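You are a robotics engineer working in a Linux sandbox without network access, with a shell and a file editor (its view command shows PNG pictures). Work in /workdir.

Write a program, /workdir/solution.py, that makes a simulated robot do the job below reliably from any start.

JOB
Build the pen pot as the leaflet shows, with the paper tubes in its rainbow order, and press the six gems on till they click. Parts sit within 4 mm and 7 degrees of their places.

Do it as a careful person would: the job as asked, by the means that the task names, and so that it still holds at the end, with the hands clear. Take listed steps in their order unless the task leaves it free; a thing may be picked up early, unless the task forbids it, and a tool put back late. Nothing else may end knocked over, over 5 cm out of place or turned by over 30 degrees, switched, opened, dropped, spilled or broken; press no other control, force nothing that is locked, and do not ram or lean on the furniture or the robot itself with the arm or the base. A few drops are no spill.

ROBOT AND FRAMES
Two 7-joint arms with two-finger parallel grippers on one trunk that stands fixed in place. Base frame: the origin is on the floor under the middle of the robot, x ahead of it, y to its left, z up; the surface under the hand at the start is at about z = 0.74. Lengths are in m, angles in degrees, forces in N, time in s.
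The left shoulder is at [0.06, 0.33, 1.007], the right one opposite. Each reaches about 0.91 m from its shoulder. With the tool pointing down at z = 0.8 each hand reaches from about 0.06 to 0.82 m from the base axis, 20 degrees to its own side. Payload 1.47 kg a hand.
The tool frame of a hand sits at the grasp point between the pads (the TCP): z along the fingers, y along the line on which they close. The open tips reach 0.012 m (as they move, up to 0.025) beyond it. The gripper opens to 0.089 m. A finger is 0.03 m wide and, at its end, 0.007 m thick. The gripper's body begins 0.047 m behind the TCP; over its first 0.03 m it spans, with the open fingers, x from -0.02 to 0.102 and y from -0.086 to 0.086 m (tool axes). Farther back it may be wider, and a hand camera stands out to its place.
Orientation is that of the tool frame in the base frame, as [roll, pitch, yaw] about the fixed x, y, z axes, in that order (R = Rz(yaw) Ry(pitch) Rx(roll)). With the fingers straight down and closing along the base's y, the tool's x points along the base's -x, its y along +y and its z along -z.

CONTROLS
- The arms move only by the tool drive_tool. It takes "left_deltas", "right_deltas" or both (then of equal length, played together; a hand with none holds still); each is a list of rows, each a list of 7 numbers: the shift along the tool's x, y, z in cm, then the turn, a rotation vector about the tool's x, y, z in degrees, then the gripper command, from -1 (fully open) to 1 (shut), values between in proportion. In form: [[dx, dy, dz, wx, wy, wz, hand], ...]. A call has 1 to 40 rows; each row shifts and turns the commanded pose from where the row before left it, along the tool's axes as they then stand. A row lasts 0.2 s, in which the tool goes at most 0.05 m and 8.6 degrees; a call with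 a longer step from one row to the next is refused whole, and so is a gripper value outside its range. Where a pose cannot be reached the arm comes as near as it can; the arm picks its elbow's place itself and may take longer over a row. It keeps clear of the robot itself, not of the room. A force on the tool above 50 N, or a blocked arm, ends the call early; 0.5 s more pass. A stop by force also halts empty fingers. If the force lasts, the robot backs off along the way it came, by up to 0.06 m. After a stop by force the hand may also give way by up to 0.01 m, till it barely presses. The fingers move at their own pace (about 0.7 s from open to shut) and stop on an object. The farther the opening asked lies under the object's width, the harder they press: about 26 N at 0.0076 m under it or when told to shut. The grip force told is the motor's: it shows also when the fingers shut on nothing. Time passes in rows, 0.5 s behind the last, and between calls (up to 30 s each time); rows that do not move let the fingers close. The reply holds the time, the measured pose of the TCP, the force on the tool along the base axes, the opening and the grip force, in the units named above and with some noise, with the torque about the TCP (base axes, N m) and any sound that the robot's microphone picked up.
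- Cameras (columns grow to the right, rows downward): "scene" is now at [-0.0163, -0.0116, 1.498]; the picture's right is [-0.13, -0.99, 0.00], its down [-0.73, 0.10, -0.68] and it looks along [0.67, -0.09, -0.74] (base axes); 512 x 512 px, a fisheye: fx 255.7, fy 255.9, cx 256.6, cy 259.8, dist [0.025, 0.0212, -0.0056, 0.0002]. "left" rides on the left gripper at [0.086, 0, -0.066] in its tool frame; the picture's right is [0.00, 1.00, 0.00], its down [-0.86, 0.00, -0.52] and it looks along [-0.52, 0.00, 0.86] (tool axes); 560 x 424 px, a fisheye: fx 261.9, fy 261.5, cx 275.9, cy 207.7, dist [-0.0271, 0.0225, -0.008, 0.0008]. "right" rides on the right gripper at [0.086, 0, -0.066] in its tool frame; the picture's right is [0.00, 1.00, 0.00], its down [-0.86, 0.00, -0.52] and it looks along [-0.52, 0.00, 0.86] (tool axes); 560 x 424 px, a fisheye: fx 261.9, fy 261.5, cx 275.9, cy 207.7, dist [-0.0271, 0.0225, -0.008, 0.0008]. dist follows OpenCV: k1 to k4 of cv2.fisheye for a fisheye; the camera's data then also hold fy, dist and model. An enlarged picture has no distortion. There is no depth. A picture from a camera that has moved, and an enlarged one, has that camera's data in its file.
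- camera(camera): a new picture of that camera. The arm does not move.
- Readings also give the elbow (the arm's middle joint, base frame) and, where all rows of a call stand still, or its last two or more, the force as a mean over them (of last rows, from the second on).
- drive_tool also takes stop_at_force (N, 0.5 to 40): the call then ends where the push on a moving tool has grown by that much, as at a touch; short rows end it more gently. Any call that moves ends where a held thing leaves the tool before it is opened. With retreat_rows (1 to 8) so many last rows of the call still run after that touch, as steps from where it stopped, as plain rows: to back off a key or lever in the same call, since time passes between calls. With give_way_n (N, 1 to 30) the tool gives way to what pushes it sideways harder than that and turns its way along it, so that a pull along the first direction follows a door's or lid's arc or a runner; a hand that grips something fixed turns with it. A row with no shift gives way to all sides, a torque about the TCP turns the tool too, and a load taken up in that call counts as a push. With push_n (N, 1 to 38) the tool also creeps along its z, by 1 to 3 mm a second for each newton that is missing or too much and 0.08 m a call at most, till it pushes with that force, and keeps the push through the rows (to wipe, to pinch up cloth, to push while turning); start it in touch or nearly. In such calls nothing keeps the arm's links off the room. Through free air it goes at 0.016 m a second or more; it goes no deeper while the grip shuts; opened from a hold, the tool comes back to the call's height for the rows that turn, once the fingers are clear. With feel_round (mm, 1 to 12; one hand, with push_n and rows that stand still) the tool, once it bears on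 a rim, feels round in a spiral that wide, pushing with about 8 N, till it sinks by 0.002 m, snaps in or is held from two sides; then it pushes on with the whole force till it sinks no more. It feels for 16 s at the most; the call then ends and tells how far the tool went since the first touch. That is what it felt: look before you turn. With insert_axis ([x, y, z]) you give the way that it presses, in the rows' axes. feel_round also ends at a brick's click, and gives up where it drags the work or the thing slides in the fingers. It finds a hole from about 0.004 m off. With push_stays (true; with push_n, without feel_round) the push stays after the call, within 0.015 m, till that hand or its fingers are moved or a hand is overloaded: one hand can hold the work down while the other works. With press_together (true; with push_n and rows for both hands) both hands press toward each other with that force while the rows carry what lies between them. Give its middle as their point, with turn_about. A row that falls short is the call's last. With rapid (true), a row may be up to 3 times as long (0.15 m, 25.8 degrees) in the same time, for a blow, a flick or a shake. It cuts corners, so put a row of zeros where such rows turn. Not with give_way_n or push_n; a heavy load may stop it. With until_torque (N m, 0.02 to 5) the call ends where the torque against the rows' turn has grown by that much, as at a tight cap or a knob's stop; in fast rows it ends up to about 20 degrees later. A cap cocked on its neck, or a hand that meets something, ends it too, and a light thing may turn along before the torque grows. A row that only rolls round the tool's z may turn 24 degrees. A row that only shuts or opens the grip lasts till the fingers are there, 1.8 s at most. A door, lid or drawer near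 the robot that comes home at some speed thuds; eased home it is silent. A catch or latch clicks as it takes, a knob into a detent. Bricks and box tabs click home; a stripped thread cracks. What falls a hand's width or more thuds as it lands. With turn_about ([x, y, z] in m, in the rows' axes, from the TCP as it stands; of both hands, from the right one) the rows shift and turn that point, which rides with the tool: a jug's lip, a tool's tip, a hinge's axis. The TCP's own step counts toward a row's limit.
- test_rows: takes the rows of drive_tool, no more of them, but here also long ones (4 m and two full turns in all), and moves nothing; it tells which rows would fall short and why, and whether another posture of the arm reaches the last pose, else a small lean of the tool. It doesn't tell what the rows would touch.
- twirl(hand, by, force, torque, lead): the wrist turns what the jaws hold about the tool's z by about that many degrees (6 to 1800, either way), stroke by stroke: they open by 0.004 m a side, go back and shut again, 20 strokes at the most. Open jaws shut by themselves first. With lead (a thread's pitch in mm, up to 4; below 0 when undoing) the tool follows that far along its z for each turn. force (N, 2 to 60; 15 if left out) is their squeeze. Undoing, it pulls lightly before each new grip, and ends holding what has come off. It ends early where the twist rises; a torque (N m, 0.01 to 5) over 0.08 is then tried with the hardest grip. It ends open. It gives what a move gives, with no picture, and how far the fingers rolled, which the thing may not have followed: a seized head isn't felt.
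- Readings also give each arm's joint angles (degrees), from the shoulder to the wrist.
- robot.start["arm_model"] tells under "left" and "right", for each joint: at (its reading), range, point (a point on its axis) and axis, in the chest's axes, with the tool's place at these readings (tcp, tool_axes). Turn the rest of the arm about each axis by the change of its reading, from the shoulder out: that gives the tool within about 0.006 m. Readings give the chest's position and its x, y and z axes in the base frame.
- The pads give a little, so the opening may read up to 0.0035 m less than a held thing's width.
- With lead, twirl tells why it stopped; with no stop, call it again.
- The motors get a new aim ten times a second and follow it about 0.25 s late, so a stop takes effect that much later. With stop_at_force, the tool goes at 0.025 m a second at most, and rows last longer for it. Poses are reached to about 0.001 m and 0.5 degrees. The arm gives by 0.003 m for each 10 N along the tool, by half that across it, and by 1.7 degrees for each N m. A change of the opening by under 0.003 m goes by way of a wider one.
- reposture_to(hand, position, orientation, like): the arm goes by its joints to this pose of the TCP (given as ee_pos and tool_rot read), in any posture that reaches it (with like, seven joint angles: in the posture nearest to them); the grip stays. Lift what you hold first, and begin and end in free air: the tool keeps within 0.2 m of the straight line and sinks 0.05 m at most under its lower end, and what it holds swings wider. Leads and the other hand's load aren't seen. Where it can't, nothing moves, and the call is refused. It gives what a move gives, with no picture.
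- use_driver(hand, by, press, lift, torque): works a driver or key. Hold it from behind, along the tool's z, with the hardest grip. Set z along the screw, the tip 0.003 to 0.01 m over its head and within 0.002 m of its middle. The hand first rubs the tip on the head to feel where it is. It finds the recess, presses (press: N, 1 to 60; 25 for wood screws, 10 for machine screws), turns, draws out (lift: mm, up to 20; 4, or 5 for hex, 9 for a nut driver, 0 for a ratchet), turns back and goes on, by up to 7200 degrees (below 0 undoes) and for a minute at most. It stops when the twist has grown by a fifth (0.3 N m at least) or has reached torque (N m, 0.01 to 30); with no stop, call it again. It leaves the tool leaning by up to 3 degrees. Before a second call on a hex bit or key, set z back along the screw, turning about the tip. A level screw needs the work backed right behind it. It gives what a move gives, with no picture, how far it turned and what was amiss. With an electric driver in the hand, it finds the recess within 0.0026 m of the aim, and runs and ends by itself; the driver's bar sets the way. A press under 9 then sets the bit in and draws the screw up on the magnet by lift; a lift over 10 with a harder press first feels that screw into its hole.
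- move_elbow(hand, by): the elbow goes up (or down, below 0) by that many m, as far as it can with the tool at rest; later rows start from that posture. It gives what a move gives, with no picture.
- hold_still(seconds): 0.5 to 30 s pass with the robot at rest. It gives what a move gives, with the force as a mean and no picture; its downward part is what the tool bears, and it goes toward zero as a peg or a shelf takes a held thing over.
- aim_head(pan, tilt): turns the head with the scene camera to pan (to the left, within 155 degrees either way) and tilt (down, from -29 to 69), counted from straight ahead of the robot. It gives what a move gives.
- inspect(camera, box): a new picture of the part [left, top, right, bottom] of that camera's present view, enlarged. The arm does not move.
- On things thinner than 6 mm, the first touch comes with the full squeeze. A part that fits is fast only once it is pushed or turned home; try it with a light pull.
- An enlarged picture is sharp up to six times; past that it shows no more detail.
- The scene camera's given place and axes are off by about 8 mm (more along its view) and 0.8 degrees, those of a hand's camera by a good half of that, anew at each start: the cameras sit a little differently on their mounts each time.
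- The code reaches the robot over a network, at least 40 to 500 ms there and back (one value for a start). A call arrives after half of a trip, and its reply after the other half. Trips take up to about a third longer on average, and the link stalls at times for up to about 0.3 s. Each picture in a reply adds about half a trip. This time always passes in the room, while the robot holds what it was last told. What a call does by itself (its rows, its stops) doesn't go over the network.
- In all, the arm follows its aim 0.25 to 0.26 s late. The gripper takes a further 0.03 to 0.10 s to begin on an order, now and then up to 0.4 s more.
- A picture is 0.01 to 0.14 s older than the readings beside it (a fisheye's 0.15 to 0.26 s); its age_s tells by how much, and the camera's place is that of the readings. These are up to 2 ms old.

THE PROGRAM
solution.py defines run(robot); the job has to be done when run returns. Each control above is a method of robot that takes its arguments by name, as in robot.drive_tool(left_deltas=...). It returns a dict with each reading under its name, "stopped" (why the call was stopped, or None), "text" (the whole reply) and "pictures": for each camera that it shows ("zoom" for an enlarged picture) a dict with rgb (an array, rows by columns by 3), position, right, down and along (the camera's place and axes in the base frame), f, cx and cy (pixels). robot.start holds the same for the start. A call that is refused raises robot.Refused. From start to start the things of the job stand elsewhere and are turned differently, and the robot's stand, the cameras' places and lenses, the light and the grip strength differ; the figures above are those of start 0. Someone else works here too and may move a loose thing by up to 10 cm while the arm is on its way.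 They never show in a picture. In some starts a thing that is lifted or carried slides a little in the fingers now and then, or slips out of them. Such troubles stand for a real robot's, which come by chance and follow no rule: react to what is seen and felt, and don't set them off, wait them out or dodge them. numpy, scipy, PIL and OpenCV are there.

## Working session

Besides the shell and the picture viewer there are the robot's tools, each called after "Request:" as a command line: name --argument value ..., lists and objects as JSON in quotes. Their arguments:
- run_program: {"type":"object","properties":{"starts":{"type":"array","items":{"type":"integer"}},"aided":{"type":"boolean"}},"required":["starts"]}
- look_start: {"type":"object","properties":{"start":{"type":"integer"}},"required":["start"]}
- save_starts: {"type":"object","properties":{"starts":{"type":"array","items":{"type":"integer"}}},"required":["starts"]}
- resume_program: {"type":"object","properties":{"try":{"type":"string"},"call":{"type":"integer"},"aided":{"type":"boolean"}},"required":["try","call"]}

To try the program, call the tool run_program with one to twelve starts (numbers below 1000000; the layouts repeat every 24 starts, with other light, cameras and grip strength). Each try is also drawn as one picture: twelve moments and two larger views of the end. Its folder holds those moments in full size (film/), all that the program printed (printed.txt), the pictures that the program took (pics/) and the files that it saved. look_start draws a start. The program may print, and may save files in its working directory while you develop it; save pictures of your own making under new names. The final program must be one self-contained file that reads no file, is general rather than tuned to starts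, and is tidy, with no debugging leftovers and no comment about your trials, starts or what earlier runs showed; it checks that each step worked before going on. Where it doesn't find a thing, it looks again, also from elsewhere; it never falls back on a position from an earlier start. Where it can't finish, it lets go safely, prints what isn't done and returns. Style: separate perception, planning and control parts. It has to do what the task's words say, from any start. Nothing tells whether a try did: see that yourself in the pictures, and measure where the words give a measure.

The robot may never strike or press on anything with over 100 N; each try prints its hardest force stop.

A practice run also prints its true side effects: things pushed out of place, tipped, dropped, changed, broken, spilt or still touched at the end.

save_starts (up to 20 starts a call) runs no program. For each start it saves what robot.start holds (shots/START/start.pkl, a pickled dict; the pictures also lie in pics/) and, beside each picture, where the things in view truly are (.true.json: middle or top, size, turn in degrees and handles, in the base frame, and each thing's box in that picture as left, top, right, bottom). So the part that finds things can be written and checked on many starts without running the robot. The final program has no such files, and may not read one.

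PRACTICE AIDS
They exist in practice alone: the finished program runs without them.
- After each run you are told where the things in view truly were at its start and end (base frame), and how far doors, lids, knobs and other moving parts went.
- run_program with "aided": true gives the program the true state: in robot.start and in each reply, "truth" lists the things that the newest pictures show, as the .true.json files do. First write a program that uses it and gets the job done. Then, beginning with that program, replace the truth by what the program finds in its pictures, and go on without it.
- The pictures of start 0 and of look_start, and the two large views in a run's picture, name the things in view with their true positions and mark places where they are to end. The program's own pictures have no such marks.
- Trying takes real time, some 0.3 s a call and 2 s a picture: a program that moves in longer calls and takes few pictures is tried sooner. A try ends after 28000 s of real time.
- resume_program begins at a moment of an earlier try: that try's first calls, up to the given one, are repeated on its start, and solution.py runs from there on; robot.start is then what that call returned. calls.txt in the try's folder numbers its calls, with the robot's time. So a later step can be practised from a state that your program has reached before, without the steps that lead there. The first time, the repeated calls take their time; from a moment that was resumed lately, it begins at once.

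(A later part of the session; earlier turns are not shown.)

```bash
cd /workdir && sed -n 305,320p src/b_perception.py; cat src/c_planning.py
```

```text
def glints(view, size, point):
    """Pixels of the pale grey dots, of about this size, that lie on black: beads and studs."""
    sigma = 0.28 * size * view.scale(point)
    grey = np.minimum(view.rgb.min(axis=2), 130)
    peak = blurred(grey, sigma) - blurred(grey, 2.8 * sigma)
    window = np.ones((2 * int(1.5 * sigma) + 1,) * 2, np.uint8)
    _, saturation, _ = view.hsv
    rows, columns = np.nonzero((peak == cv2.dilate(peak, window)) & (peak > 5) & (saturation < 0.3)
                               & (blurred(view.share("black"), 4 * sigma) > 0.3))
    pixels = np.column_stack([columns, rows]).astype(float)
    if len(pixels):
        for step in np.eye(2):
            before, here, after = (sample(peak, pixels + k * step) for k in (-1, 0, 1))
            pixels += np.outer(np.clip(0.5 * (before - after) / (before - 2 * here + after - 1e-9), -1, 1), step)
    return pixels

# ======================================================================================================
# Planning
# ======================================================================================================

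# ----------------------------------------- What is known so far ---------------------------------------

class Bench:
    """The work: where the base and the leaflet stand, what is built and what still lies about."""

    def __init__(self, base, leaflet):
        self.base, self.leaflet = base, leaflet
        self.built, self.loose, self.pegs = [], [], []
        self.blanks = []  # guesses that a close look did not bear out

    @property
    def mat(self):
        return self.base.p[2]

    @property
    def steps_left(self):
        return STEPS[len(self.built):]

    @property
    def ceiling(self):
        """Hands and loads travel above this height."""
        return self.mat + 0.02 + max([RING_HEIGHT] + [part.top[2] - self.mat for part in self.built])

    @property
    def pot(self):
        return np.vstack([self.base(ring(BASE_RADIUS + 0.003, z)) for z in (0, BASE_HEIGHT)]
                         + [self.base(BASE_SHELL)] + [part.hull for part in self.built])

    def floor(self, points, margin=0.0):
        """The height of the mat or of the table under each point."""
        local = self.base.inverse()(points)[..., :2]
        on_mat = np.all((local > MAT_BOUNDS[0] - margin) & (local < MAT_BOUNDS[1] + margin), axis=-1)
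        return self.mat - MAT_THICKNESS * ~on_mat

    def seat(self, step):
        """Where the part of this step belongs."""
        kind = STEPS[step][0]
        if kind is TUBE:
            return self.base @ Pose(PEG_CIRCLE * toward(FIRST_PEG + 30 * step) + BASE_HEIGHT * UP)
        if kind is LINER:
            return self.base @ Pose(BASE_HEIGHT * UP)
        if kind is COLLAR:
            return self.base @ Pose(COLLAR_SEAT * UP, turn(UP, FIRST_PEG))
        return Pose(self.collar.pose(STUDS[step - STEPS.index((GEM, "pink"))]))

    @property
    def collar(self):
        step = STEPS.index((COLLAR, "black"))
        return self.built[step] if step < len(self.built) else Part(COLLAR, "black", self.seat(step))

    def finished(self):
        """The bench as it will be with the pot built up to the collar and the tubes' store empty."""
        bench = Bench(self.base, self.leaflet)
        bench.built = [Part(*STEPS[step], self.seat(step)) for step in range(STEPS.index((GEM, "pink")))]
        bench.loose = [part for part in self.loose if part.kind is GEM]
        bench.pegs = self.pegs + [Part(STORE_PEG, "", part.pose) for part in self.loose if part.kind is TUBE]
        return bench

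    def obstacles(self, without=None):
        """Points on everything that stands on the mat or the table."""
        parts = [part for part in self.built + self.loose + self.pegs if part is not without]
        studs = [part.pose(STUDS + STUD_HEIGHT * UP) for part in parts if part.kind is COLLAR]
        return np.vstack([self.base(BASE_SHELL), *studs] + [part.pose(part.kind.shell) for part in parts])

    def free_spots(self, part):
        """Places on the mat before the base with room round them, the roomiest first."""
        spots = self.base([(x, y, 0) for x in (-0.13, -0.09) for y in np.arange(-0.3, 0.31, 0.05)])
        room = apart(spots[:, None], self.obstacles(part)).min(axis=1)
        worth = np.minimum(room, 0.09) - 0.05 * apart(spots, self.base.p) - 0.02 * apart(spots, part.middle)
        return spots[best_of(worth, spots, 0.01 + part.kind.radius, 0.08, 3)]

    def known(self, kind, colour):
        return [part for part in self.loose if (part.kind, part.colour) == (kind, colour)]

    def revise(self, old, new=None):
        self.loose = [part for part in self.loose if part is not old] + [new] * (new is not None)

    def notice(self, view, screens=()):
        """Bring the list of loose parts up to date with a picture. Screens are things that block the view."""
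        view = view.without([self.pot, self.leaflet.corners, *screens])
        loose = []
        for kind, colour in dict.fromkeys(self.steps_left):
            unseen = [part for part in self.known(kind, colour) if not view.has_in_sight(part, self.loose)]
            settled = unseen + [part for part in self.blanks if (part.kind, part.colour) == (kind, colour)]
            found = [self.on_its_floor(view, part) for part in find_parts(view, kind, colour, self.mat)]
            found = [part for part in found if self.within_bounds(part)
                     and all(apart(part.middle, other.middle) > kind.radius + 0.007 for other in settled)]
            loose += sorted(unseen + found, key=lambda part: -part.score)[:self.steps_left.count((kind, colour))]
        self.loose = loose

    def on_its_floor(self, view, part):
        ray = part.middle - view.camera.p
        return part.at(part.pose.shifted(ray * (self.floor(part.middle) - self.mat) / ray[2]))

    def within_bounds(self, part):
        x, y, _ = self.base.inverse()(part.middle)
        return -0.25 < x < 0.3 and abs(y) < 0.6 and self.leaflet.clearance(part.middle) > -0.01


# ------------------------------------------- Hands and arms -------------------------------------------

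SHOULDERS = {"left": np.array([0.06, 0.33, 1.007]), "right": np.array([0.06, -0.33, 1.007])}
UPPER_ARM, FOREARM, WRIST_OFFSET, HAND_LENGTH = 0.298, 0.351, 0.076, 0.247
LONGEST_STRETCH = 0.635
FINGER = 0.015  # half its width
WIDE_OPEN = 0.089


def attitude(bearing, lean):
    """Fingers down, with the camera's side toward the bearing and the tips leaning that way."""
    return turn(UP, bearing) @ turn(LEFT, -lean) * (1, -1, -1)


def twist_of(side, tool):
    """How far the hand's bearing is from the direction in which the arm reaches out."""
    return wrap(heading(tool.R[:, 1]) + 90 - heading(tool.p - SHOULDERS[side]))


def tip_reach(opening):
    """How far the fingertips stand out beyond the TCP."""
    return float(np.interp(opening, [0.025, 0.043, 0.06, 0.075, WIDE_OPEN], [0.0252, 0.0238, 0.0212, 0.0175, 0.0125]))


@lru_cache
def hand_boxes(opening):
    """The hand as boxes in the tool frame, each by its limits in x, y and z: fingertips first, wrist last."""
    tip, gap = tip_reach(opening), opening / 2
    finger = [(0.007, -0.013, 0), (0.016, -0.040, -0.013), (0.030, -0.055, -0.040)]
    boxes = [[(-FINGER, FINGER), sorted((side * gap, side * (gap + thick))), (tip + back, tip + front)]
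             for thick, back, front in finger for side in (-1, 1)]
    knuckles = max(gap + 0.046, 0.057)
    return np.array(boxes + [
        [(-0.027, 0.027), (-knuckles, knuckles), (-0.080, tip - 0.052)],
        [(-0.060, 0.043), (-0.056, 0.056), (-0.140, -0.073)],
        [(0.060, 0.111), (-0.019, 0.019), (-0.100, -0.049)],
        [(-0.048, 0.048), (-0.053, 0.053), (-0.290, -0.140)]])


@lru_cache
def hand_corners(opening):
    return np.array([list(product(*box)) for box in hand_boxes(opening)])


def wrist_of(side, tool):
    joint = tool.p - HAND_LENGTH * tool.axis
    outward = joint - SHOULDERS[side]
    return joint - WRIST_OFFSET * unit(outward - (outward @ tool.axis) * tool.axis)


def stretch_of(side, tool):
    return np.linalg.norm(wrist_of(side, tool) - SHOULDERS[side])


def excess(value, limit, scale):
    return (max(value - limit, 0) / scale) ** 2


def strain(side, tool):
    """How awkward this pose is for the arm; infinite where it is out of reach."""
    wrist = wrist_of(side, tool)
    stretch, twist = np.linalg.norm(wrist - SHOULDERS[side]), abs(twist_of(side, tool))
    if not 0.24 < stretch < LONGEST_STRETCH or twist > 128 or wrist[0] < 0.2:
        return math.inf
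    at_wrist = math.acos((FOREARM ** 2 + stretch ** 2 - UPPER_ARM ** 2) / (2 * FOREARM * stretch))
    bend = angle_between(wrist - SHOULDERS[side], tool.axis) - math.degrees(at_wrist) - 13
    return excess(stretch, 0.58, 0.04) + excess(-stretch, -0.34, 0.06) + excess(-bend, -25, 12) + (twist / 100) ** 2


def clearance(bench, side, tool, opening, points):
    """The gap between the hand and the nearest of the points, the leaflet and the floor."""
    corners, boxes = tool(hand_corners(opening)), hand_boxes(opening)
    over_floor = corners[..., 2] - bench.floor(corners, 0.002)
    if over_floor[:2].min() < 0.001:
        return 0.0
    near = (apart(points, tool.p) < 0.2) & (points[:, 2] > corners[..., 2].min() - 0.0015)
    local = tool.inverse()(points[near])[:, None]
    outside = np.maximum(np.maximum(boxes[..., 0] - local, local - boxes[..., 1]), 0)
    wrist = wrist_of(side, tool)
    return min(math.sqrt(np.sum(outside ** 2, axis=-1).min(initial=1)), over_floor[6:].min(),
               bench.leaflet.clearance(corners).min() - 0.005, wrist[2] - bench.mat - 0.07,
               np.linalg.norm(points - wrist, axis=1).min() - 0.07)


def cruising(bench, tool, opening, load=None):
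    """The pose raised, where need be, until the hand and its load are above everything on the table."""
    lowest = tool(hand_corners(opening))[..., 2].min()
    if load:
        lowest = min(lowest, load.at(tool @ load.pose).lowest)
    return tool.shifted(max(bench.ceiling - lowest, 0) * UP)


def hovering(tool, opening, part):
    """The pose raised until the fingertips are a little above the part."""
    return tool.shifted((part.hull[:, 2].max() + 0.022 - tool(hand_corners(opening))[..., 2].min()) * UP)


def drawn_in(bench, side, tool, opening):
    """The pose brought back toward the shoulder until it is within reach and clear of the leaflet."""
    back = 0.005 * toward(heading(SHOULDERS[side] - tool.p))
    for _ in range(60):
        if (stretch_of(side, tool) < LONGEST_STRETCH
                and bench.leaflet.clearance(tool(hand_corners(opening))).min() > 0.008):
            break
        tool = tool.shifted(back)
    return tool


def crossing(bench, side, start, end, opening, load):
    """Poses that lead from one pose to another over everything, without winding up the wrist."""
    bearings = [twist_of(side, pose) + heading(pose.p - SHOULDERS[side]) for pose in (start, end)]
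    first, last = (turn(UP, -bearing) @ pose.R for bearing, pose in zip(bearings, (start, end)))
    leaning = turn_between(first, last)
    angle = math.hypot(bearings[1] - bearings[0], np.linalg.norm(leaning))
    count = math.ceil(max(np.linalg.norm(end.p - start.p) / 0.04, angle / 7.5, 1))
    poses = [Pose(start.p + s * (end.p - start.p), turn(UP, np.interp(s, (0, 1), bearings)) @ first @ turn(leaning, s))
             for s in np.arange(1, count) / count]
    return [drawn_in(bench, side, cruising(bench, pose, opening, load), opening) for pose in poses] + [end]


def viewpoint(bench, side, mount, target, twist=0, lean=25, drop=0.0):
    """A pose of the open hand from which its camera sees the target; as far below the ceiling as is safe."""
    R = attitude(heading(target - SHOULDERS[side]) + twist, lean)
    points = bench.obstacles()
    for depth in np.linspace(drop, 0, 1 + round(drop / 0.02)):
        tool = cruising(bench, Pose(target, R), WIDE_OPEN).shifted(-depth * UP)
        camera = tool @ mount
        aimed_at = camera.p + camera.axis * (target[2] - camera.p[2]) / camera.axis[2]
        tool = drawn_in(bench, side, tool.shifted(target - aimed_at), WIDE_OPEN)
        if clearance(bench, side, tool, WIDE_OPEN, points) > 0.025:
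            break
    return tool


def nearer_side(point):
    return "left" if point[1] > 0 else "right"


# ----------------------------------------------- Grips ------------------------------------------------

@dataclass(frozen=True)
class Hold:
    """How a kind of part is held."""
    level: float  # the height on the standing part from which the pads bear downward
    depth: float  # how far the fingers reach below that level
    width: float  # the opening when it is held
    wide: float  # the opening to take it
    loose: float  # the opening to let go of it
    aside: float = 0.0  # from the TCP to the part's axis, along the line on which the fingers close


HOLDS = {
    TUBE: Hold(TUBE.height, 0.012, 0.014, 0.034, 0.022),
    LINER: Hold(LINER.height, 0.013, 0.0425, 0.064, 0.056),
    COLLAR: Hold(COLLAR.height, 0.0135, 0.0335, 0.046, 0.046, 0.0264),  # by its wall, one finger in the bore
    GEM: Hold(0.009, 0.007, 0.014, 0.028, 0.020),
}
SLIDE = 0.0165


@dataclass
class Move:
    side: str
    pick: Pose
    goals: list
    cost: float


def pad_point(lean, depth, centred, opening):
    """The point between the pads that lies this far above their lowest corner, well inside their edges."""
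    sin, cos = abs(math.sin(math.radians(lean))), math.cos(math.radians(lean))
    slope = max(sin / cos, 1e-6)
    if centred:
        along = (min(2 * FINGER * cos, depth / slope) - depth * slope) / 2
    else:
        along = np.clip(0.3 * depth / slope, 0.003, FINGER * cos)
    x = along * cos + depth * sin - FINGER
    return np.array([x if lean >= 0 else -x, 0, tip_reach(opening) - depth * cos + along * sin])


def squared_up(part):
    """The part in a frame that suits the planner: quite upright, or with a level y axis where it lies."""
    if not part.stands:
        return part.at(Pose(part.pose.p, turn(UP, heading(part.pose.axis)) @ turn(LEFT, part.pose.tilt)))
    if part.kind is COLLAR:
        return part
    held = np.array([0, 0, HOLDS[part.kind].level])
    R = tipped_to(part.pose.axis) if part.pose.tilt > 4 else np.eye(3)
    return part.at(Pose(part.pose(held) - R @ held, R))


def picks(part):
    """Poses in which a hand may take the part, each with a measure of how little it is liked."""
    kind, hold = part.kind, HOLDS[part.kind]
    if part.stands:
        frame, held = tipped_to(part.pose.axis), part.pose((0, 0, hold.level))
        for bearing, lean, aside in product(range(-180, 180, 15), range(-24, 37, 6), {hold.aside, -hold.aside}):
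            depth = min(hold.depth, 0.007 + abs(lean) / 3000) if kind is COLLAR else hold.depth
            R = frame @ attitude(bearing, lean)
            pad = pad_point(lean, depth, kind is COLLAR, hold.width) + aside * LEFT
            yield Pose(held - R @ pad, R), ((lean - 8) / 20) ** 2
    elif kind is not COLLAR:
        held = part.pose((0, 0, max(hold.level - 0.015, hold.level / 2)))
        depth = min(held[2] - part.lowest - 0.002, hold.depth)
        for flip, lean in product((0, 180), range(-40, 56, 5)):
            R = attitude(heading(part.pose.axis) + flip, lean)
            yield Pose(held - R @ pad_point(lean, depth, True, hold.width), R), (lean / 60) ** 2


def following(pick, before, after):
    """The pick pose for a part that proves to lie a little differently."""
    held = (0, 0, HOLDS[after.kind].level)
    hinge = np.cross(before.pose.axis, after.pose.axis)
    swing = turn(unit(hinge), angle_between(before.pose.axis, after.pose.axis))
    return Pose(after.pose(held) + swing @ (pick.p - before.pose(held)), swing @ pick.R)


def gripped(tool, part):
    """The part's pose in the tool's frame once the fingers have drawn it into their middle."""
    grip = tool.inverse() @ squared_up(part).pose
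    hold, square = HOLDS[part.kind], unit(grip.axis * (1, 0, 1))
    R = turn(unit(np.cross(grip.axis, square)), angle_between(grip.axis, square)) @ grip.R
    held = grip((0, 0, hold.level))
    held[1] = math.copysign(hold.aside, held[1])
    return Pose(held - hold.level * square, R)


def spins(kind, pose):
    """The poses in which such a part looks the same as in this one."""
    return [pose @ Pose(R=turn(UP, angle)) for angle in range(0, 360, 60 if kind is COLLAR else 15)]


def release_poses(bench, step):
    """Where the part of this step is let go. Tubes and the liner slide the last bit, which fingers cannot."""
    kind = STEPS[step][0]
    return spins(kind, bench.seat(step).shifted(SLIDE * (kind in (TUBE, LINER)) * UP))


def resting_poses(bench, part):
    """Poses just over free spots of the mat. A fallen gem is righted in stages, and falls the last of each."""
    tilt = 0 if part.stands or part.kind is not GEM else 90 if part.pose.tilt > 110 else 22
    poses = [Pose(spot, turn(UP, angle) @ turn(LEFT, tilt))
             for spot in bench.free_spots(part) for angle in range(0, 360, 15 if part.stands else 10)]
    return [pose.shifted((bench.mat + 0.001 - part.at(pose).lowest) * UP) for pose in poses]


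class Judge:
    """Rates poses of a hand that takes a part or puts it down."""

    def __init__(self, bench, kind, without):
        self.bench, self.kind, self.points, self.costs = bench, kind, bench.obstacles(without), {}

    def cost(self, side, tool, opening, grip):
        key = side, opening, *np.round(tool.p, 4), *np.round(tool.R[:, :2].ravel(), 3)
        if key not in self.costs:
            cost = strain(side, tool)
            if cost < math.inf:
                cost = max(cost, strain(side, cruising(self.bench, tool, opening, Part(self.kind, "", grip))))
            if cost < math.inf:
                gap = clearance(self.bench, side, tool, opening, self.points)
                cost += excess(-gap, -0.012, 0.004) if gap > 0.0015 else math.inf
            self.costs[key] = cost
        return self.costs[key]

    def best_goal(self, side, tool, grip, goals):
        """The cost and the goal to which a hand that is at tool can best bring its load."""
        places = [goal @ grip.inverse() for goal in goals]
        costs = [self.cost(side, place, HOLDS[self.kind].loose, grip) + angle_between(place.R[:, 1], tool.R[:, 1]) / 150
                 for place in places]
        return min(zip(costs, goals), key=lambda pair: pair[0], default=(math.inf, None))


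def plan_move(bench, part, goals, hands):
    """The easiest way to take the part to one of the goals with one grip, or None.

    hands gives the present pose of each hand.
    """
    judge, part, wide = Judge(bench, part.kind, part), squared_up(part), HOLDS[part.kind].wide
    options = []
    for (pick, dislike), (side, tool) in product(picks(part), hands.items()):
        cost = judge.cost(side, pick, wide, pick.inverse() @ part.pose)
        if cost < math.inf:
            way = apart(pick.p, tool.p) / 0.5 + np.linalg.norm(turn_between(tool.R, pick.R)) / 100
            options.append(Move(side, pick, goals, cost + dislike + way))
    best = None
    for move in sorted(options, key=lambda move: move.cost):
        if best and move.cost > best.cost - 0.3:
            break
        cost = move.cost + judge.best_goal(move.side, move.pick, move.pick.inverse() @ part.pose, goals)[0]
        if cost < (best.cost if best else math.inf):
            best = replace(move, cost=cost)
    return best
```

```bash
cd /workdir && cat src/d_control.py src/e_job.py
```

```text
# ======================================================================================================
# Control
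# ======================================================================================================

CAMERA_MOUNT = Pose((0.0863, 0, -0.0664), np.array([[0, 1, 0], [-0.8563, 0, -0.5165], [-0.5165, 0, 0.8563]]).T)
PARKING = {"left": Pose((0.26, 0.45, 1.1), attitude(-15, 20)), "right": Pose((0.26, -0.45, 1.1), attitude(15, 20))}
PARKED_JOINTS = [-18, -62, -15, 143, 0, 84, -42]  # the arms' joints count as mirror images
TABLE_HEIGHT = 0.74


class Rig:
    """The robot's controls, with the newest readings."""

    def __init__(self, robot):
        self.robot, self.readings = robot, dict(robot.start)

    def call(self, control, **arguments):
        try:
            reply = getattr(self.robot, control)(**arguments)
        except self.robot.Refused as refusal:
            raise Trouble(f"{control} was refused: {refusal}") from refusal
        self.readings.update(reply)
        return reply

    def enlarge(self, name, lens, camera, points):
        """An enlarged picture that takes in the points, as far as the camera sees them."""
        size = np.array(lens["rgb"].shape[1::-1])
        pixels = fisheye_pixels(lens, camera, points).clip(0, size)
        half = np.clip(np.ptp(pixels, axis=0).max() / 2, size[0] / 12, size[1] / 2)
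        middle = np.clip((pixels.min(axis=0) + pixels.max(axis=0)) / 2, half, size - half)
        box = [int(edge) for edge in (*(middle - half), *(middle + half))]
        return self.call("inspect", camera=name, box=box)["pictures"]["zoom"]


def camera_of(picture):
    return Pose(picture["position"], np.column_stack([picture["right"], picture["down"], picture["along"]]))


class Head:
    def __init__(self, rig):
        self.rig = rig

    def look(self, pan=0, tilt=52):
        """The table before the robot in one sharp picture of standard brightness."""
        self.rig.call("aim_head", pan=pan, tilt=tilt)
        plain = self.rig.call("camera", camera="scene")["pictures"]["scene"]
        strips = Pose(R=turn(UP, pan))([[(x, y + side, TABLE_HEIGHT) for x in (0.28, 0.95) for side in (-0.22, 0.22)]
                                        for y in (-0.4, 0, 0.4)])
        pictures = [self.rig.enlarge("scene", plain, camera_of(plain), strip) for strip in strips]
        tiles = [View(p["rgb"].astype(np.float32), camera_of(p), p["f"], (p["cx"], p["cy"])) for p in pictures]
        view = stitch(tiles, np.vstack([*strips, *(strips + 0.06 * UP)]), 1000)
        return view.tinted(150 / np.median(view.rgb[..., 1][view.rgb[..., 1] > 0]))


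class Arm:
    """An arm with its hand and camera. The load is the part that it holds, posed in the tool's frame."""

    def __init__(self, rig, side):
        self.rig, self.side = rig, side
        self.lens, self.mount, self.gains = rig.robot.start["pictures"][side], CAMERA_MOUNT, 1.0
        self.aim, self.asked, self.load, self.parked = self.pose, WIDE_OPEN, None, False

    @property
    def pose(self):
        R = Rotation.from_euler("xyz", self.rig.readings[self.side + "_tool_rot"], degrees=True).as_matrix()
        return Pose(self.rig.readings[self.side + "_ee_pos"], R)

    @property
    def opening(self):
        return round(self.rig.readings[self.side + "_opening"], 3)

    @property
    def held(self):
        return self.load.at(self.pose @ self.load.pose)

    @property
    def fingers(self):
        """The pieces of the hand that show in its own camera."""
        return list(self.pose(hand_corners(self.opening)[:7]))

    def look(self, points):
        picture = self.rig.enlarge(self.side, self.lens, self.pose @ self.mount, points)
        rgb = picture["rgb"].astype(np.float32)
        return View(rgb, self.pose @ self.mount, picture["f"], (picture["cx"], picture["cy"]), self.pose).tinted(self.gains)

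    def rows_to(self, target, pace):
        spin = turn_between(self.aim.R, target.R)
        count = math.ceil(max(np.linalg.norm(target.p - self.aim.p) / pace, np.linalg.norm(spin) / 8.4, 1))
        shifts = [(target.p - self.aim.p) / count @ self.aim.R @ turn(spin, i / count) for i in range(count)]
        self.aim = target
        return [[*map(float, 100 * shift), *map(float, spin / count), 1 - 2 * self.asked / WIDE_OPEN] for shift in shifts]

    def follow(self, poses, pace=0.045, rest=2, **options):
        """Drive through the poses, at most pace a row, and rest. Returns the last reply."""
        rows = [row for pose in [*poses] + [poses[-1]] * rest for row in self.rows_to(pose, pace)]
        self.parked = False
        for first in range(0, len(rows), 40):
            reply = self.rig.call("drive_tool", **{self.side + "_deltas": rows[first:first + 40]}, **options)
            if reply["stopped"]:
                break
        # The arm's own aim cannot be read: the one kept here leans toward where the arm is found to be.
        lag, twist = self.pose.p - self.aim.p, turn_between(self.aim.R, self.pose.R)
        astray = np.linalg.norm(lag) > 0.006 or np.linalg.norm(twist) > 3
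        share = 1.0 if reply["stopped"] or astray else 0.5
        self.aim = Pose(self.aim.p + share * lag, self.aim.R @ turn(twist, share))
        if self.load and self.asked == 0 and self.opening < HOLDS[self.load.kind].width / 2:
            lost, self.load = self.load, None
            raise Trouble(f"the {lost} slipped out of the fingers")
        if "stop_at_force" not in options and (reply["stopped"] or astray):
            raise Trouble(f"the {self.side} arm did not get through: {reply['stopped'] or 'it fell short'}")
        return reply

    def travel(self, bench, target, opening=None):
        """Go up, across and down; the fingers take the new opening on the way."""
        widest = max(self.opening, opening or 0)
        start, end = (cruising(bench, pose, widest, self.load) for pose in (self.aim, target))
        rising = [start, start] * bool(start.p[2] > self.aim.p[2] + 0.002)
        if rising and opening and opening != self.asked:
            self.follow(rising, rest=0)
            rising = []
        self.asked = opening or self.asked
        sinking = [end, target] * bool(end.p[2] > target.p[2] + 0.002)
        self.follow(rising + crossing(bench, self.side, start, end, widest, self.load) + sinking)

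    def bring(self, goal, pace=0.03, **options):
        """Move straight until the load has this pose."""
        return self.follow([goal @ self.load.pose.inverse()], pace, **options)

    def line_up(self, goal, pace=0.03, within=0.0005):
        """Bring the load there, and again while the readings put its foot off to the side."""
        for _ in range(4):
            self.bring(goal, pace)
            if apart(self.held.pose.p, goal.p) < within:
                break

    def grip(self, opening):
        self.asked = opening
        self.follow([self.aim], rest=1)

    def rise(self, by):
        self.follow([self.aim.shifted(by * UP)])

    def park(self, bench=None):
        """Take the hand out of the way of the other and of the head's view."""
        if self.parked:
            return
        if bench:
            self.follow([cruising(bench, self.aim, self.opening, self.load)], rest=0)
            self.follow([drawn_in(bench, self.side, self.aim.shifted(0.06 * UP), self.opening)], rest=0)
        target = PARKING[self.side]
        self.rig.call("reposture_to", hand=self.side, position=target.p.tolist(), like=PARKED_JOINTS,
                      orientation=Rotation.from_matrix(target.R).as_euler("xyz", degrees=True).tolist())
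        self.aim, self.parked = self.pose, True

# ======================================================================================================
# The job
# ======================================================================================================

CALIBRATION_VIEWS = ((-70, 15, 0.0), (0, 45, 0.0), (0, 25, 0.08), (70, 15, 0.06), (0, 5, 0.06))  # twist, lean, drop
NUDGES = np.vstack([np.zeros((2, 3)), ring(1.0, 0, 6)[[0, 3, 1, 4, 2, 5]]])


def surroundings(part, margin):
    return part.middle + (part.hull - part.middle) + margin * unit(part.hull - part.middle)


class Builder:
    def __init__(self, robot):
        self.rig = Rig(robot)
        self.head = Head(self.rig)
        self.arms = {side: Arm(self.rig, side) for side in SHOULDERS}
        self.bench = None

    def use(self, side):
        """This arm, with the other out of its way."""
        for arm in self.arms.values():
            if arm.side != side:
                arm.park(self.bench)
        return self.arms.get(side)

    # ------------------------------------------- Looking ----------------------------------------------

    def overview(self):
        """The head's picture of the table in standard colours, and where it shows the base."""
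        self.use(None)
        for pan, tilt in ((0, 52), (20, 47), (-20, 47), (0, 58)):
            view = self.head.look(pan, tilt)
            base = find_base(view, TABLE_HEIGHT + MAT_THICKNESS)
            if base is not None:
                return view.tinted(white_balance(view, base)), base
        raise Trouble("the base is nowhere to be seen")

    def set_up(self):
        """Find everything with the head; then measure the base, and with it the errors of all cameras."""
        view, base = self.overview()
        leaflet = find_leaflet(view, base) or Leaflet(Pose(base + 0.135 * AHEAD), 0.3)
        self.bench = Bench(Pose(base), leaflet)
        self.bench.notice(view)
        shots = [shot for side in ("left", "right") for shot in self.bead_pictures(self.use(side))]
        mounts, self.bench.base, misfit = calibrate(shots, dict.fromkeys(self.arms, CAMERA_MOUNT), self.bench.base.p)
        if misfit > 0.0004:
            raise Trouble("the pictures of the base do not agree")
        for side, arm in self.arms.items():
            arm.mount = mounts[side]
            arm.gains = np.median([white_balance(v, self.bench.base.p) for s, v, _ in shots if s == side], axis=0)
        self.head_error = self.bench.base.p - base
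        view.camera = view.camera.shifted(self.head_error)
        self.bench.leaflet.foot = leaflet.foot.shifted(self.head_error)
        self.bench.loose = []
        self.bench.notice(view)

    def bead_pictures(self, arm):
        bench, shots, middle = self.bench, [], self.bench.base.p
        for twist, lean, drop in CALIBRATION_VIEWS:
            arm.travel(bench, viewpoint(bench, arm.side, arm.mount, middle, twist, lean, drop), WIDE_OPEN)
            view = arm.look(middle + ring(0.068 if shots else 0.085))
            pixels, centre = find_beads(view, middle)
            if len(pixels) > BEAD_COUNT / 3:
                shots.append((arm.side, view, pixels))
                middle = centre
        if len(shots) < 3:
            raise Trouble(f"the {arm.side} hand's camera does not show the base well")
        return shots

    def survey(self):
        self.use(None)
        view = self.head.look()
        view.camera = view.camera.shifted(self.head_error)
        self.bench.notice(view.tinted(white_balance(view, self.bench.base.p)))

    def glance(self, arm, place):
        self.bench.notice(arm.look(place + ring(0.14)), arm.fingers)

    def locate(self, kind, colour):
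        """The loose parts of this kind. Where none is known, the head looks again, and then the hands."""
        bench = self.bench
        if not bench.known(kind, colour):
            self.survey()
        places = [bench.base((x, y, 0)) for y in (-0.38, -0.13, 0.13, 0.38) for x in (-0.15, 0.08)[::int(np.sign(y))]]
        for place in places + places:
            if bench.known(kind, colour):
                break
            arm = self.use(nearer_side(place))
            arm.travel(bench, viewpoint(bench, arm.side, arm.mount, place), WIDE_OPEN)
            self.glance(arm, place)
            if place is places[-1]:
                bench.blanks = []
        if not bench.known(kind, colour):
            raise Trouble(f"no {Part(kind, colour, Pose())} is to be found")
        return sorted(bench.known(kind, colour), key=lambda part: (part.score < 0.3 or not part.stands, part.middle[1]))

    # ---------------------------------------- Taking and leaving --------------------------------------

    def plan(self, part, goals):
        """A move to one of the goals or, where one grip won't do, to a spot from which it will."""
        hands = {side: arm.aim for side, arm in self.arms.items()}
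        move = (part.stands and plan_move(self.bench, part, goals, hands)
                or plan_move(self.bench, part, resting_poses(self.bench, part), hands))
        if not move:
            self.bench.revise(part)
            raise Trouble(f"there is no room to take the {part}")
        return move

    def approach(self, part, goals):
        """Come over the part until a close look agrees with the plan. Returns the part and the move."""
        bench, wide = self.bench, HOLDS[part.kind].wide
        move = self.plan(part, goals)
        arm = self.use(move.side)
        arm.travel(bench, cruising(bench, move.pick, wide), wide)
        self.glance(arm, part.pose.p)
        for _ in range(4):
            part = min(bench.known(part.kind, part.colour) or [part], key=lambda other: apart(other.middle, part.middle))
            move = self.plan(part, goals)
            arm = self.use(move.side)
            arm.travel(bench, hovering(move.pick, wide, part), wide)
            seen = sight(arm.look(surroundings(part, 0.016)), part, bench.mat, 0.025)
            bench.revise(part, seen)
            if not seen:
                bench.blanks.append(part)
                raise Trouble(f"the {part} is not where it was seen")
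            before, after = squared_up(part), squared_up(seen)
            if apart(before.middle, after.middle) < 0.005 and angle_between(before.pose.axis, after.pose.axis) < 5:
                return seen, replace(move, pick=following(move.pick, before, after))
        raise Trouble(f"the {part} does not stay put")

    def fetch(self, part, goals):
        """Take the part. Returns the arm and the goals that it can be brought to."""
        part, move = self.approach(part, goals)
        arm, hold = self.arms[move.side], HOLDS[part.kind]
        over = move.pick.shifted((arm.aim.p[2] - move.pick.p[2]) * UP)
        if arm.follow([over, move.pick], 0.005, stop_at_force=6)["stopped"]:
            raise Trouble(f"the fingers met something on their way to the {part}")
        grip = gripped(arm.pose, part)
        arm.grip(0)
        self.bench.revise(part)
        if abs(arm.opening - hold.width) > 0.0035:
            arm.grip(hold.wide)
            raise Trouble(f"the fingers did not close on the {part} as they should")
        arm.load = part.at(grip)
        if part.kind is TUBE and part.stands:
            self.bench.pegs.append(Part(STORE_PEG, "", part.pose))
        return arm, move.goals

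    def check_load(self, arm):
        """Measure how the load sits in the fingers."""
        held = arm.held
        view = arm.look(surroundings(held, 0.012))
        seen = measure_held(view, held, held.pose((0, 0, HOLDS[held.kind].level - 0.004)))
        if seen.score > 0.45:
            arm.load = seen.at(view.tool.inverse() @ seen.pose)

    def carry(self, arm, goals, aside=np.zeros(3)):
        """Bring the load over the handiest of the goals, or this much beside it, and return that goal."""
        judge = Judge(self.bench, arm.load.kind, None)
        for _ in range(3):
            grip = arm.load.pose
            cost, goal = judge.best_goal(arm.side, arm.aim, grip, goals)
            if cost == math.inf:
                break
            arm.travel(self.bench, cruising(self.bench, goal.shifted(aside) @ grip.inverse(), arm.opening, arm.load))
            self.check_load(arm)
            if np.abs(arm.load.hull - arm.load.at(grip).hull).max() < 0.003:
                return goal
        raise Trouble(f"the {arm.load} sits badly in the fingers")

    def let_go(self, arm):
        """Open the fingers and lift them off. Returns the part as it was held."""
        part, arm.load = arm.held, None
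        arm.grip(HOLDS[part.kind].loose)
        arm.rise(0.04)
        return part

    def set_down(self, arm, goals):
        goal = self.carry(arm, goals)
        arm.bring(goal.shifted(0.012 * UP))
        arm.bring(goal.shifted(-0.002 * UP), 0.002, stop_at_force=3)
        part = self.let_go(arm)
        seen = sight(arm.look(surroundings(part, 0.03)), part, self.bench.mat, 0.05)
        self.bench.revise(None, seen)

    # ------------------------------------------- Building ---------------------------------------------

    def lower(self, arm, goal, rise, force, nudge):
        """Lower the load from this far over the goal, trying a little to each side while it is held up."""
        for way in NUDGES:
            aim = goal.shifted(nudge * way)
            arm.line_up(aim.shifted(rise * UP), 0.004)
            arm.bring(aim.shifted(-0.001 * UP), 0.005, stop_at_force=force)
            if arm.held.pose.p[2] < goal.p[2] + 0.0025:
                return
            arm.rise(goal.p[2] + rise - arm.held.pose.p[2])
            self.check_load(arm)
        raise Trouble(f"the {arm.load} will not go down")

    def confirm(self, arm, part, play):
        """Check that the part which was just let go sits where it belongs, and count it as built."""
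        seat = self.bench.seat(len(self.bench.built))
        expected = part.at(seat)
        view = arm.look(surroundings(expected, 0.01))
        seen = measure_at(view, expected, play, 0.003)
        if seen.score < 0.35 or np.linalg.norm(seen.top - expected.top) > 0.004 or not shows_colour(view, seen):
            raise Trouble(f"the {part} is not in its place")
        self.bench.built.append(seen)

    def fit_tube(self, arm, goals):
        """Come in from outside the ring, so as not to land on a neighbour, and go down on the peg."""
        outward = 0.013 * toward(heading(goals[0].p - self.bench.base.p))
        rise = PEG_HEIGHT - BASE_HEIGHT - SLIDE + 0.005
        goal = self.carry(arm, goals, outward)
        arm.bring(goal.shifted(outward + rise * UP))
        self.lower(arm, goal, rise, 4, 0.0015)
        self.confirm(arm, self.let_go(arm), [0.001, 0.001, 0.001, 1.5, 1.5, 0])

    def fit_liner(self, arm, goals):
        goal = self.carry(arm, goals)
        self.lower(arm, goal, TUBE.height - SLIDE + 0.006, 6, 0.0015)
        self.confirm(arm, self.let_go(arm), [0.001, 0.001, 0.001, 1, 1, 0])

    def fit_collar(self, arm, goals):
        goal = self.carry(arm, goals)
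        self.lower(arm, goal, RING_HEIGHT - COLLAR_SEAT + 0.005, 8, 0.0015)
        self.confirm(arm, self.let_go(arm), [0.002, 0.002, 0.001, 1, 1, 3])

    def check_collar(self, arm):
        """The collar has some play on the tubes, so it is measured anew for each gem."""
        collar = self.bench.collar
        view = arm.look(surroundings(collar, 0.006))
        seen = fit_outline(view, edge_image(view, collar), collar, [0.002, 0.002, 0.0003, 0.3, 0.3, 1.5])
        if seen.score > 0.35:
            collar.pose = seen.pose

    def fit_gem(self, arm, goals):
        step = len(self.bench.built)
        goal = self.carry(arm, goals, 0.034 * UP)
        for way in NUDGES:
            self.check_collar(arm)
            aim = Pose(self.bench.seat(step).p + 0.0012 * way, goal.R)
            arm.bring(aim.shifted(0.012 * UP))
            arm.line_up(aim.shifted((STUD_HEIGHT + 0.0015) * UP), 0.003, 0.0004)
            reply = arm.bring(aim.shifted(-0.004 * UP), 0.001, stop_at_force=10)
            if "snap" in reply["text"]:
                self.confirm(arm, self.let_go(arm), [0.001, 0.001, 0.0005, 1, 1, 0])
                return
            arm.rise(0.03)
            self.check_load(arm)
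        raise Trouble("the gem will not click on")

    def clear_site(self):
        """Move aside the gems that the pot, once it stands, would keep the hands from."""
        for _ in range(len(self.bench.known(GEM, "pink"))):
            later = self.bench.finished()
            goals = release_poses(later, len(later.built))
            near = [gem for gem in later.loose if apart(gem.middle, later.base.p) < 0.13]
            moves = [plan_move(later, gem, goals, PARKING) for gem in near]
            hemmed_in = [gem for gem, move in zip(near, moves) if not move or move.cost > 6]
            if not hemmed_in:
                return
            self.set_down(*self.fetch(hemmed_in[0], []))

    def next_step(self):
        step = len(self.bench.built)
        if step == 0:
            self.clear_site()
        kind, colour = STEPS[step]
        goals = release_poses(self.bench, step)
        arm, reachable = self.fetch(self.locate(kind, colour)[0], goals)
        fit = {TUBE: self.fit_tube, LINER: self.fit_liner, COLLAR: self.fit_collar, GEM: self.fit_gem}[kind]
        (fit if reachable is goals else self.set_down)(arm, reachable)

    def recover(self):
        """Empty the hands and look at the table afresh."""
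        for arm in self.arms.values():
            if arm.load:
                self.set_down(arm, resting_poses(self.bench, arm.held.at(Pose(arm.held.pose.p))))
        self.survey()

    def build(self):
        self.set_up()
        tries = 0
        while self.bench.steps_left and tries < 8:
            done = len(self.bench.built)
            try:
                self.next_step()
            except Trouble as trouble:
                print(f"{trouble}; trying again")
                self.recover()
            tries = 0 if len(self.bench.built) > done else tries + 1


def run(robot):
    builder = Builder(robot)
    try:
        builder.build()
    except Trouble as trouble:
        print(trouble)
    builder.use(None)
    left = builder.bench.steps_left if builder.bench else STEPS
    if left:
        print("Not done: " + ", ".join(str(Part(kind, colour, Pose())) for kind, colour in left))
    else:
        print("The pen pot is built.")
```

```bash
cd /workdir && cat dev.py sv.py tl.py; ls runs; ls runs/018_start1 | head -30; ls shots
```

```text
# ---- development hooks (not part of the final program) ----
import pickle, time, traceback, sys
np.set_printoptions(precision=1, suppress=True, linewidth=200)
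VIEWS, STATE = [], {}
def _t(): return f"[{STATE['b'].rig.readings['clock']:6.1f} #{STATE['n']}]"
def _tell(p):
    if not isinstance(p, Part): return str(p)
    return f"{p} foot{p.pose.p*1000} top{p.top*1000} tilt {p.pose.tilt:.1f} yaw {heading(p.pose.R[:,0]):.1f} sc {p.score:.2f}"
_call = Rig.call
def call(self, control, **a):
    STATE['n'] = STATE.get('n', 0) + 1
    r = _call(self, control, **a)
    extra = [l for l in r['text'].split('\n') if l.startswith('heard')] + ([r['stopped'][:110]] if r['stopped'] else [])
    if extra: print(_t(), '   >>', extra)
    return r
Rig.call = call
def _keep(view, tag, **k):
    VIEWS.append(dict(n=STATE['n'], tag=tag, jpg=cv2.imencode('.png', (view.rgb/1.5).clip(0,255).astype(np.uint8))[1], camera=(view.camera.p, view.camera.R), f=view.focal, c=view.centre,
                      tool=view.tool and (view.tool.p, view.tool.R), **{a: [(p.kind.name, p.colour, p.pose.p, p.pose.R, p.score) for p in v if p] for a, v in k.items()}))
DEPTH = [0]
def _wrap(name, pick):
    f = globals()[name]
    def g(view, *a, **k):
        DEPTH[0] += 1
        try: r = f(view, *a, **k)
        finally: DEPTH[0] -= 1
        if not DEPTH[0]:
            like = a[pick]; _keep(view, name, like=[like], got=[r])
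            print(_t(), f'  v{len(VIEWS)-1}', name, _tell(r), '' if r is None else f'd_top{(r.top-like.top)*1000} d_foot{(r.pose.p-like.pose.p)*1000}')
        return r
    globals()[name] = g
for _n, _i in (('sight', 0), ('measure_held', 0), ('measure_at', 0), ('fit_outline', 1)): _wrap(_n, _i)
_notice = Bench.notice
def notice(self, view, screens=()):
    old = list(self.loose); _notice(self, view, screens); _keep(view, 'notice', like=old, got=self.loose)
    new = [p for p in self.loose if not any(q.kind is p.kind and q.colour == p.colour and apart(p.middle, q.middle) < .008 and p.stands == q.stands for q in old)]
    gone = [p for p in old if not any(q.kind is p.kind and q.colour == p.colour and apart(p.middle, q.middle) < .008 and p.stands == q.stands for q in self.loose)]
    sh = lambda L: ' '.join(f"{p}{p.middle[:2]*1000}{'' if p.stands else 'L'}:{p.score:.2f}" for p in L)
    print(_t(), f'  v{len(VIEWS)-1} notice', len(self.loose), ('NEW ' + sh(new) if new and old else ''), ('GONE ' + sh(gone) if gone else ''))
Bench.notice = notice
_cal = calibrate
def calibrate(shots, mounts, base):
    m, b, e = _cal(shots, mounts, base)
    print(_t(), 'calib', [len(s[2]) for s in shots], 'base', b.p*1000, f'{heading(b.R[:,0]):.2f} misfit {e*1000:.2f}', [((m[h].p-CAMERA_MOUNT.p)*1000, turn_between(CAMERA_MOUNT.R, m[h].R)*10) for h in m])
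    for s in shots: _keep(s[1], 'beads')
    return m, b, e
calibrate.__name__ = 'calibrate'
_fetch = Builder.fetch
def fetch(self, part, goals):
    print(_t(), 'STEP', len(self.bench.built), _tell(part))
    arm, g = _fetch(self, part, goals)
    print(_t(), '  took', arm.side, f'twist {twist_of(arm.side, arm.pose):.0f} lean {np.degrees(np.arcsin(arm.pose.R[2,0])):.0f} open {self.rig.readings[arm.side+"_opening"]}', 'direct' if g is goals else 'ASIDE')
    return arm, g
Builder.fetch = fetch
_bring = Arm.bring
def bring(self, goal, pace=0.03, **o):
    before = (self.held.pose.p-goal.p)*1000
    r = _bring(self, goal, pace, **o)
    if o: print(_t(), '  guarded from', before, 'to', (self.held.pose.p-goal.p)*1000, 'F', r[self.side+'_wrist_force'], f'twist {twist_of(self.side, self.pose):.0f}')
    return r
Arm.bring = bring
_init = Builder.__init__
def init(self, robot):
    STATE['b'] = self; _init(self, robot)
Builder.__init__ = init
_run = run
def run(robot):
    try: _run(robot)
    except Exception: traceback.print_exc(file=sys.stdout)
    finally: pickle.dump(VIEWS, open('views.pkl', 'wb')); print(_t(), 'end')
"""sv.py run [indices or tag] : sheet of saved views with fits"""
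from tl import *
KINDS={k.name:k for k in(TUBE,LINER,COLLAR,GEM)}
def load(run): return pickle.load(open(f'runs/{run}/views.pkl','rb'))
def view_of(d): return View(cv2.imdecode(d['jpg'],1).astype(np.float32)*1.5,Pose(*d['camera']),d['f'],d['c'],d['tool'] and Pose(*d['tool']))
def parts_of(d,key): return [Part(KINDS[k],c,Pose(p,R),s) for k,c,p,R,s in d.get(key,[])]
if __name__=='__main__':
    ims=[]; size=400; cols=5; V=None
    for a in sys.argv[1:]:
        if a.startswith('s='): size=int(a[2:]); continue
        if a.startswith('c='): cols=int(a[2:]); continue
        if '_start' in a: V=load(a); continue
        idx=[int(a)] if a.isdigit() else range(*map(int,a.split(':'))) if ':' in a else [i for i,d in enumerate(V) if d['tag']==a]
        for i in idx:
            if i<len(V): ims.append(show(view_of(V[i]),parts_of(V[i],'got'),f"{i} {V[i]['tag']}",size))
    sheet(ims,min(cols,len(ims)))
from lib import *
import pickle,time,sys
np.set_printoptions(precision=1,suppress=True,linewidth=170)
def asview(z,g=1): return View(z['rgb'].astype(np.float32)*np.float32(g),Pose(z['position'],np.stack([z['right'],z['down'],z['along']],1)),z['f'],(z['cx'],z['cy']),Pose(z['tcp'],z['R']) if 'tcp' in z else None)
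def show(v,parts,tag='',size=400,crop=False):
    im=(255*(v.rgb.clip(0,255)/255)**.8).astype(np.uint8)[:,:,::-1].copy(); k=size/max(im.shape[:2])
    im=cv2.resize(im,None,fx=k,fy=k,interpolation=cv2.INTER_AREA if k<1 else cv2.INTER_CUBIC)
    for p in parts:
        if p is None: continue
        pts=outline(v,p)[0]
        if p.kind is COLLAR: pts=np.vstack([pts,STUD_GLINTS])
        for q in v.project(p.pose(pts)): cv2.circle(im,tuple(np.round(((q+.5)*k-.5)*16).astype(int).clip(-30000,30000)),8,(0,255,0),-1,cv2.LINE_AA,4)
    out=np.zeros((size,size,3),np.uint8); out[:im.shape[0],:im.shape[1]]=im[:size,:size]
    cv2.putText(out,str(tag),(3,14),0,.5,(0,255,255),1); return out
def sheet(ims,cols,name='v/b.png'):
    while len(ims)%cols: ims.append(ims[0]*0)
    cv2.imwrite(name,np.vstack([np.hstack(ims[i:i+cols]) for i in range(0,len(ims),cols)]))
def tell(p): return None if p is None else f'{p} foot {p.pose.p*1000} top {p.top*1000} tilt {p.pose.tilt:.1f} yaw {heading(p.pose.R[:,0]):.1f} axis {heading(p.pose.axis):.0f} sc {p.score:.2f}'
002_start1
003_start1
004_start1
005_start1
006_start1
007_start1
008_start0
008_start10
008_start2
008_start29
008_start3
008_start35
008_start6
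008_start7
009_start35
010_start1
011_start1
012_start1
013_start1
014_start1
015_start1
016_start1
017_start1
018_start1
018_start2
018_start5
018_start7
calls.txt
film
film.png
pics
printed.txt
solution.py
views.pkl
0
1
10
11
2
3
4
5
6
7
8
9
```

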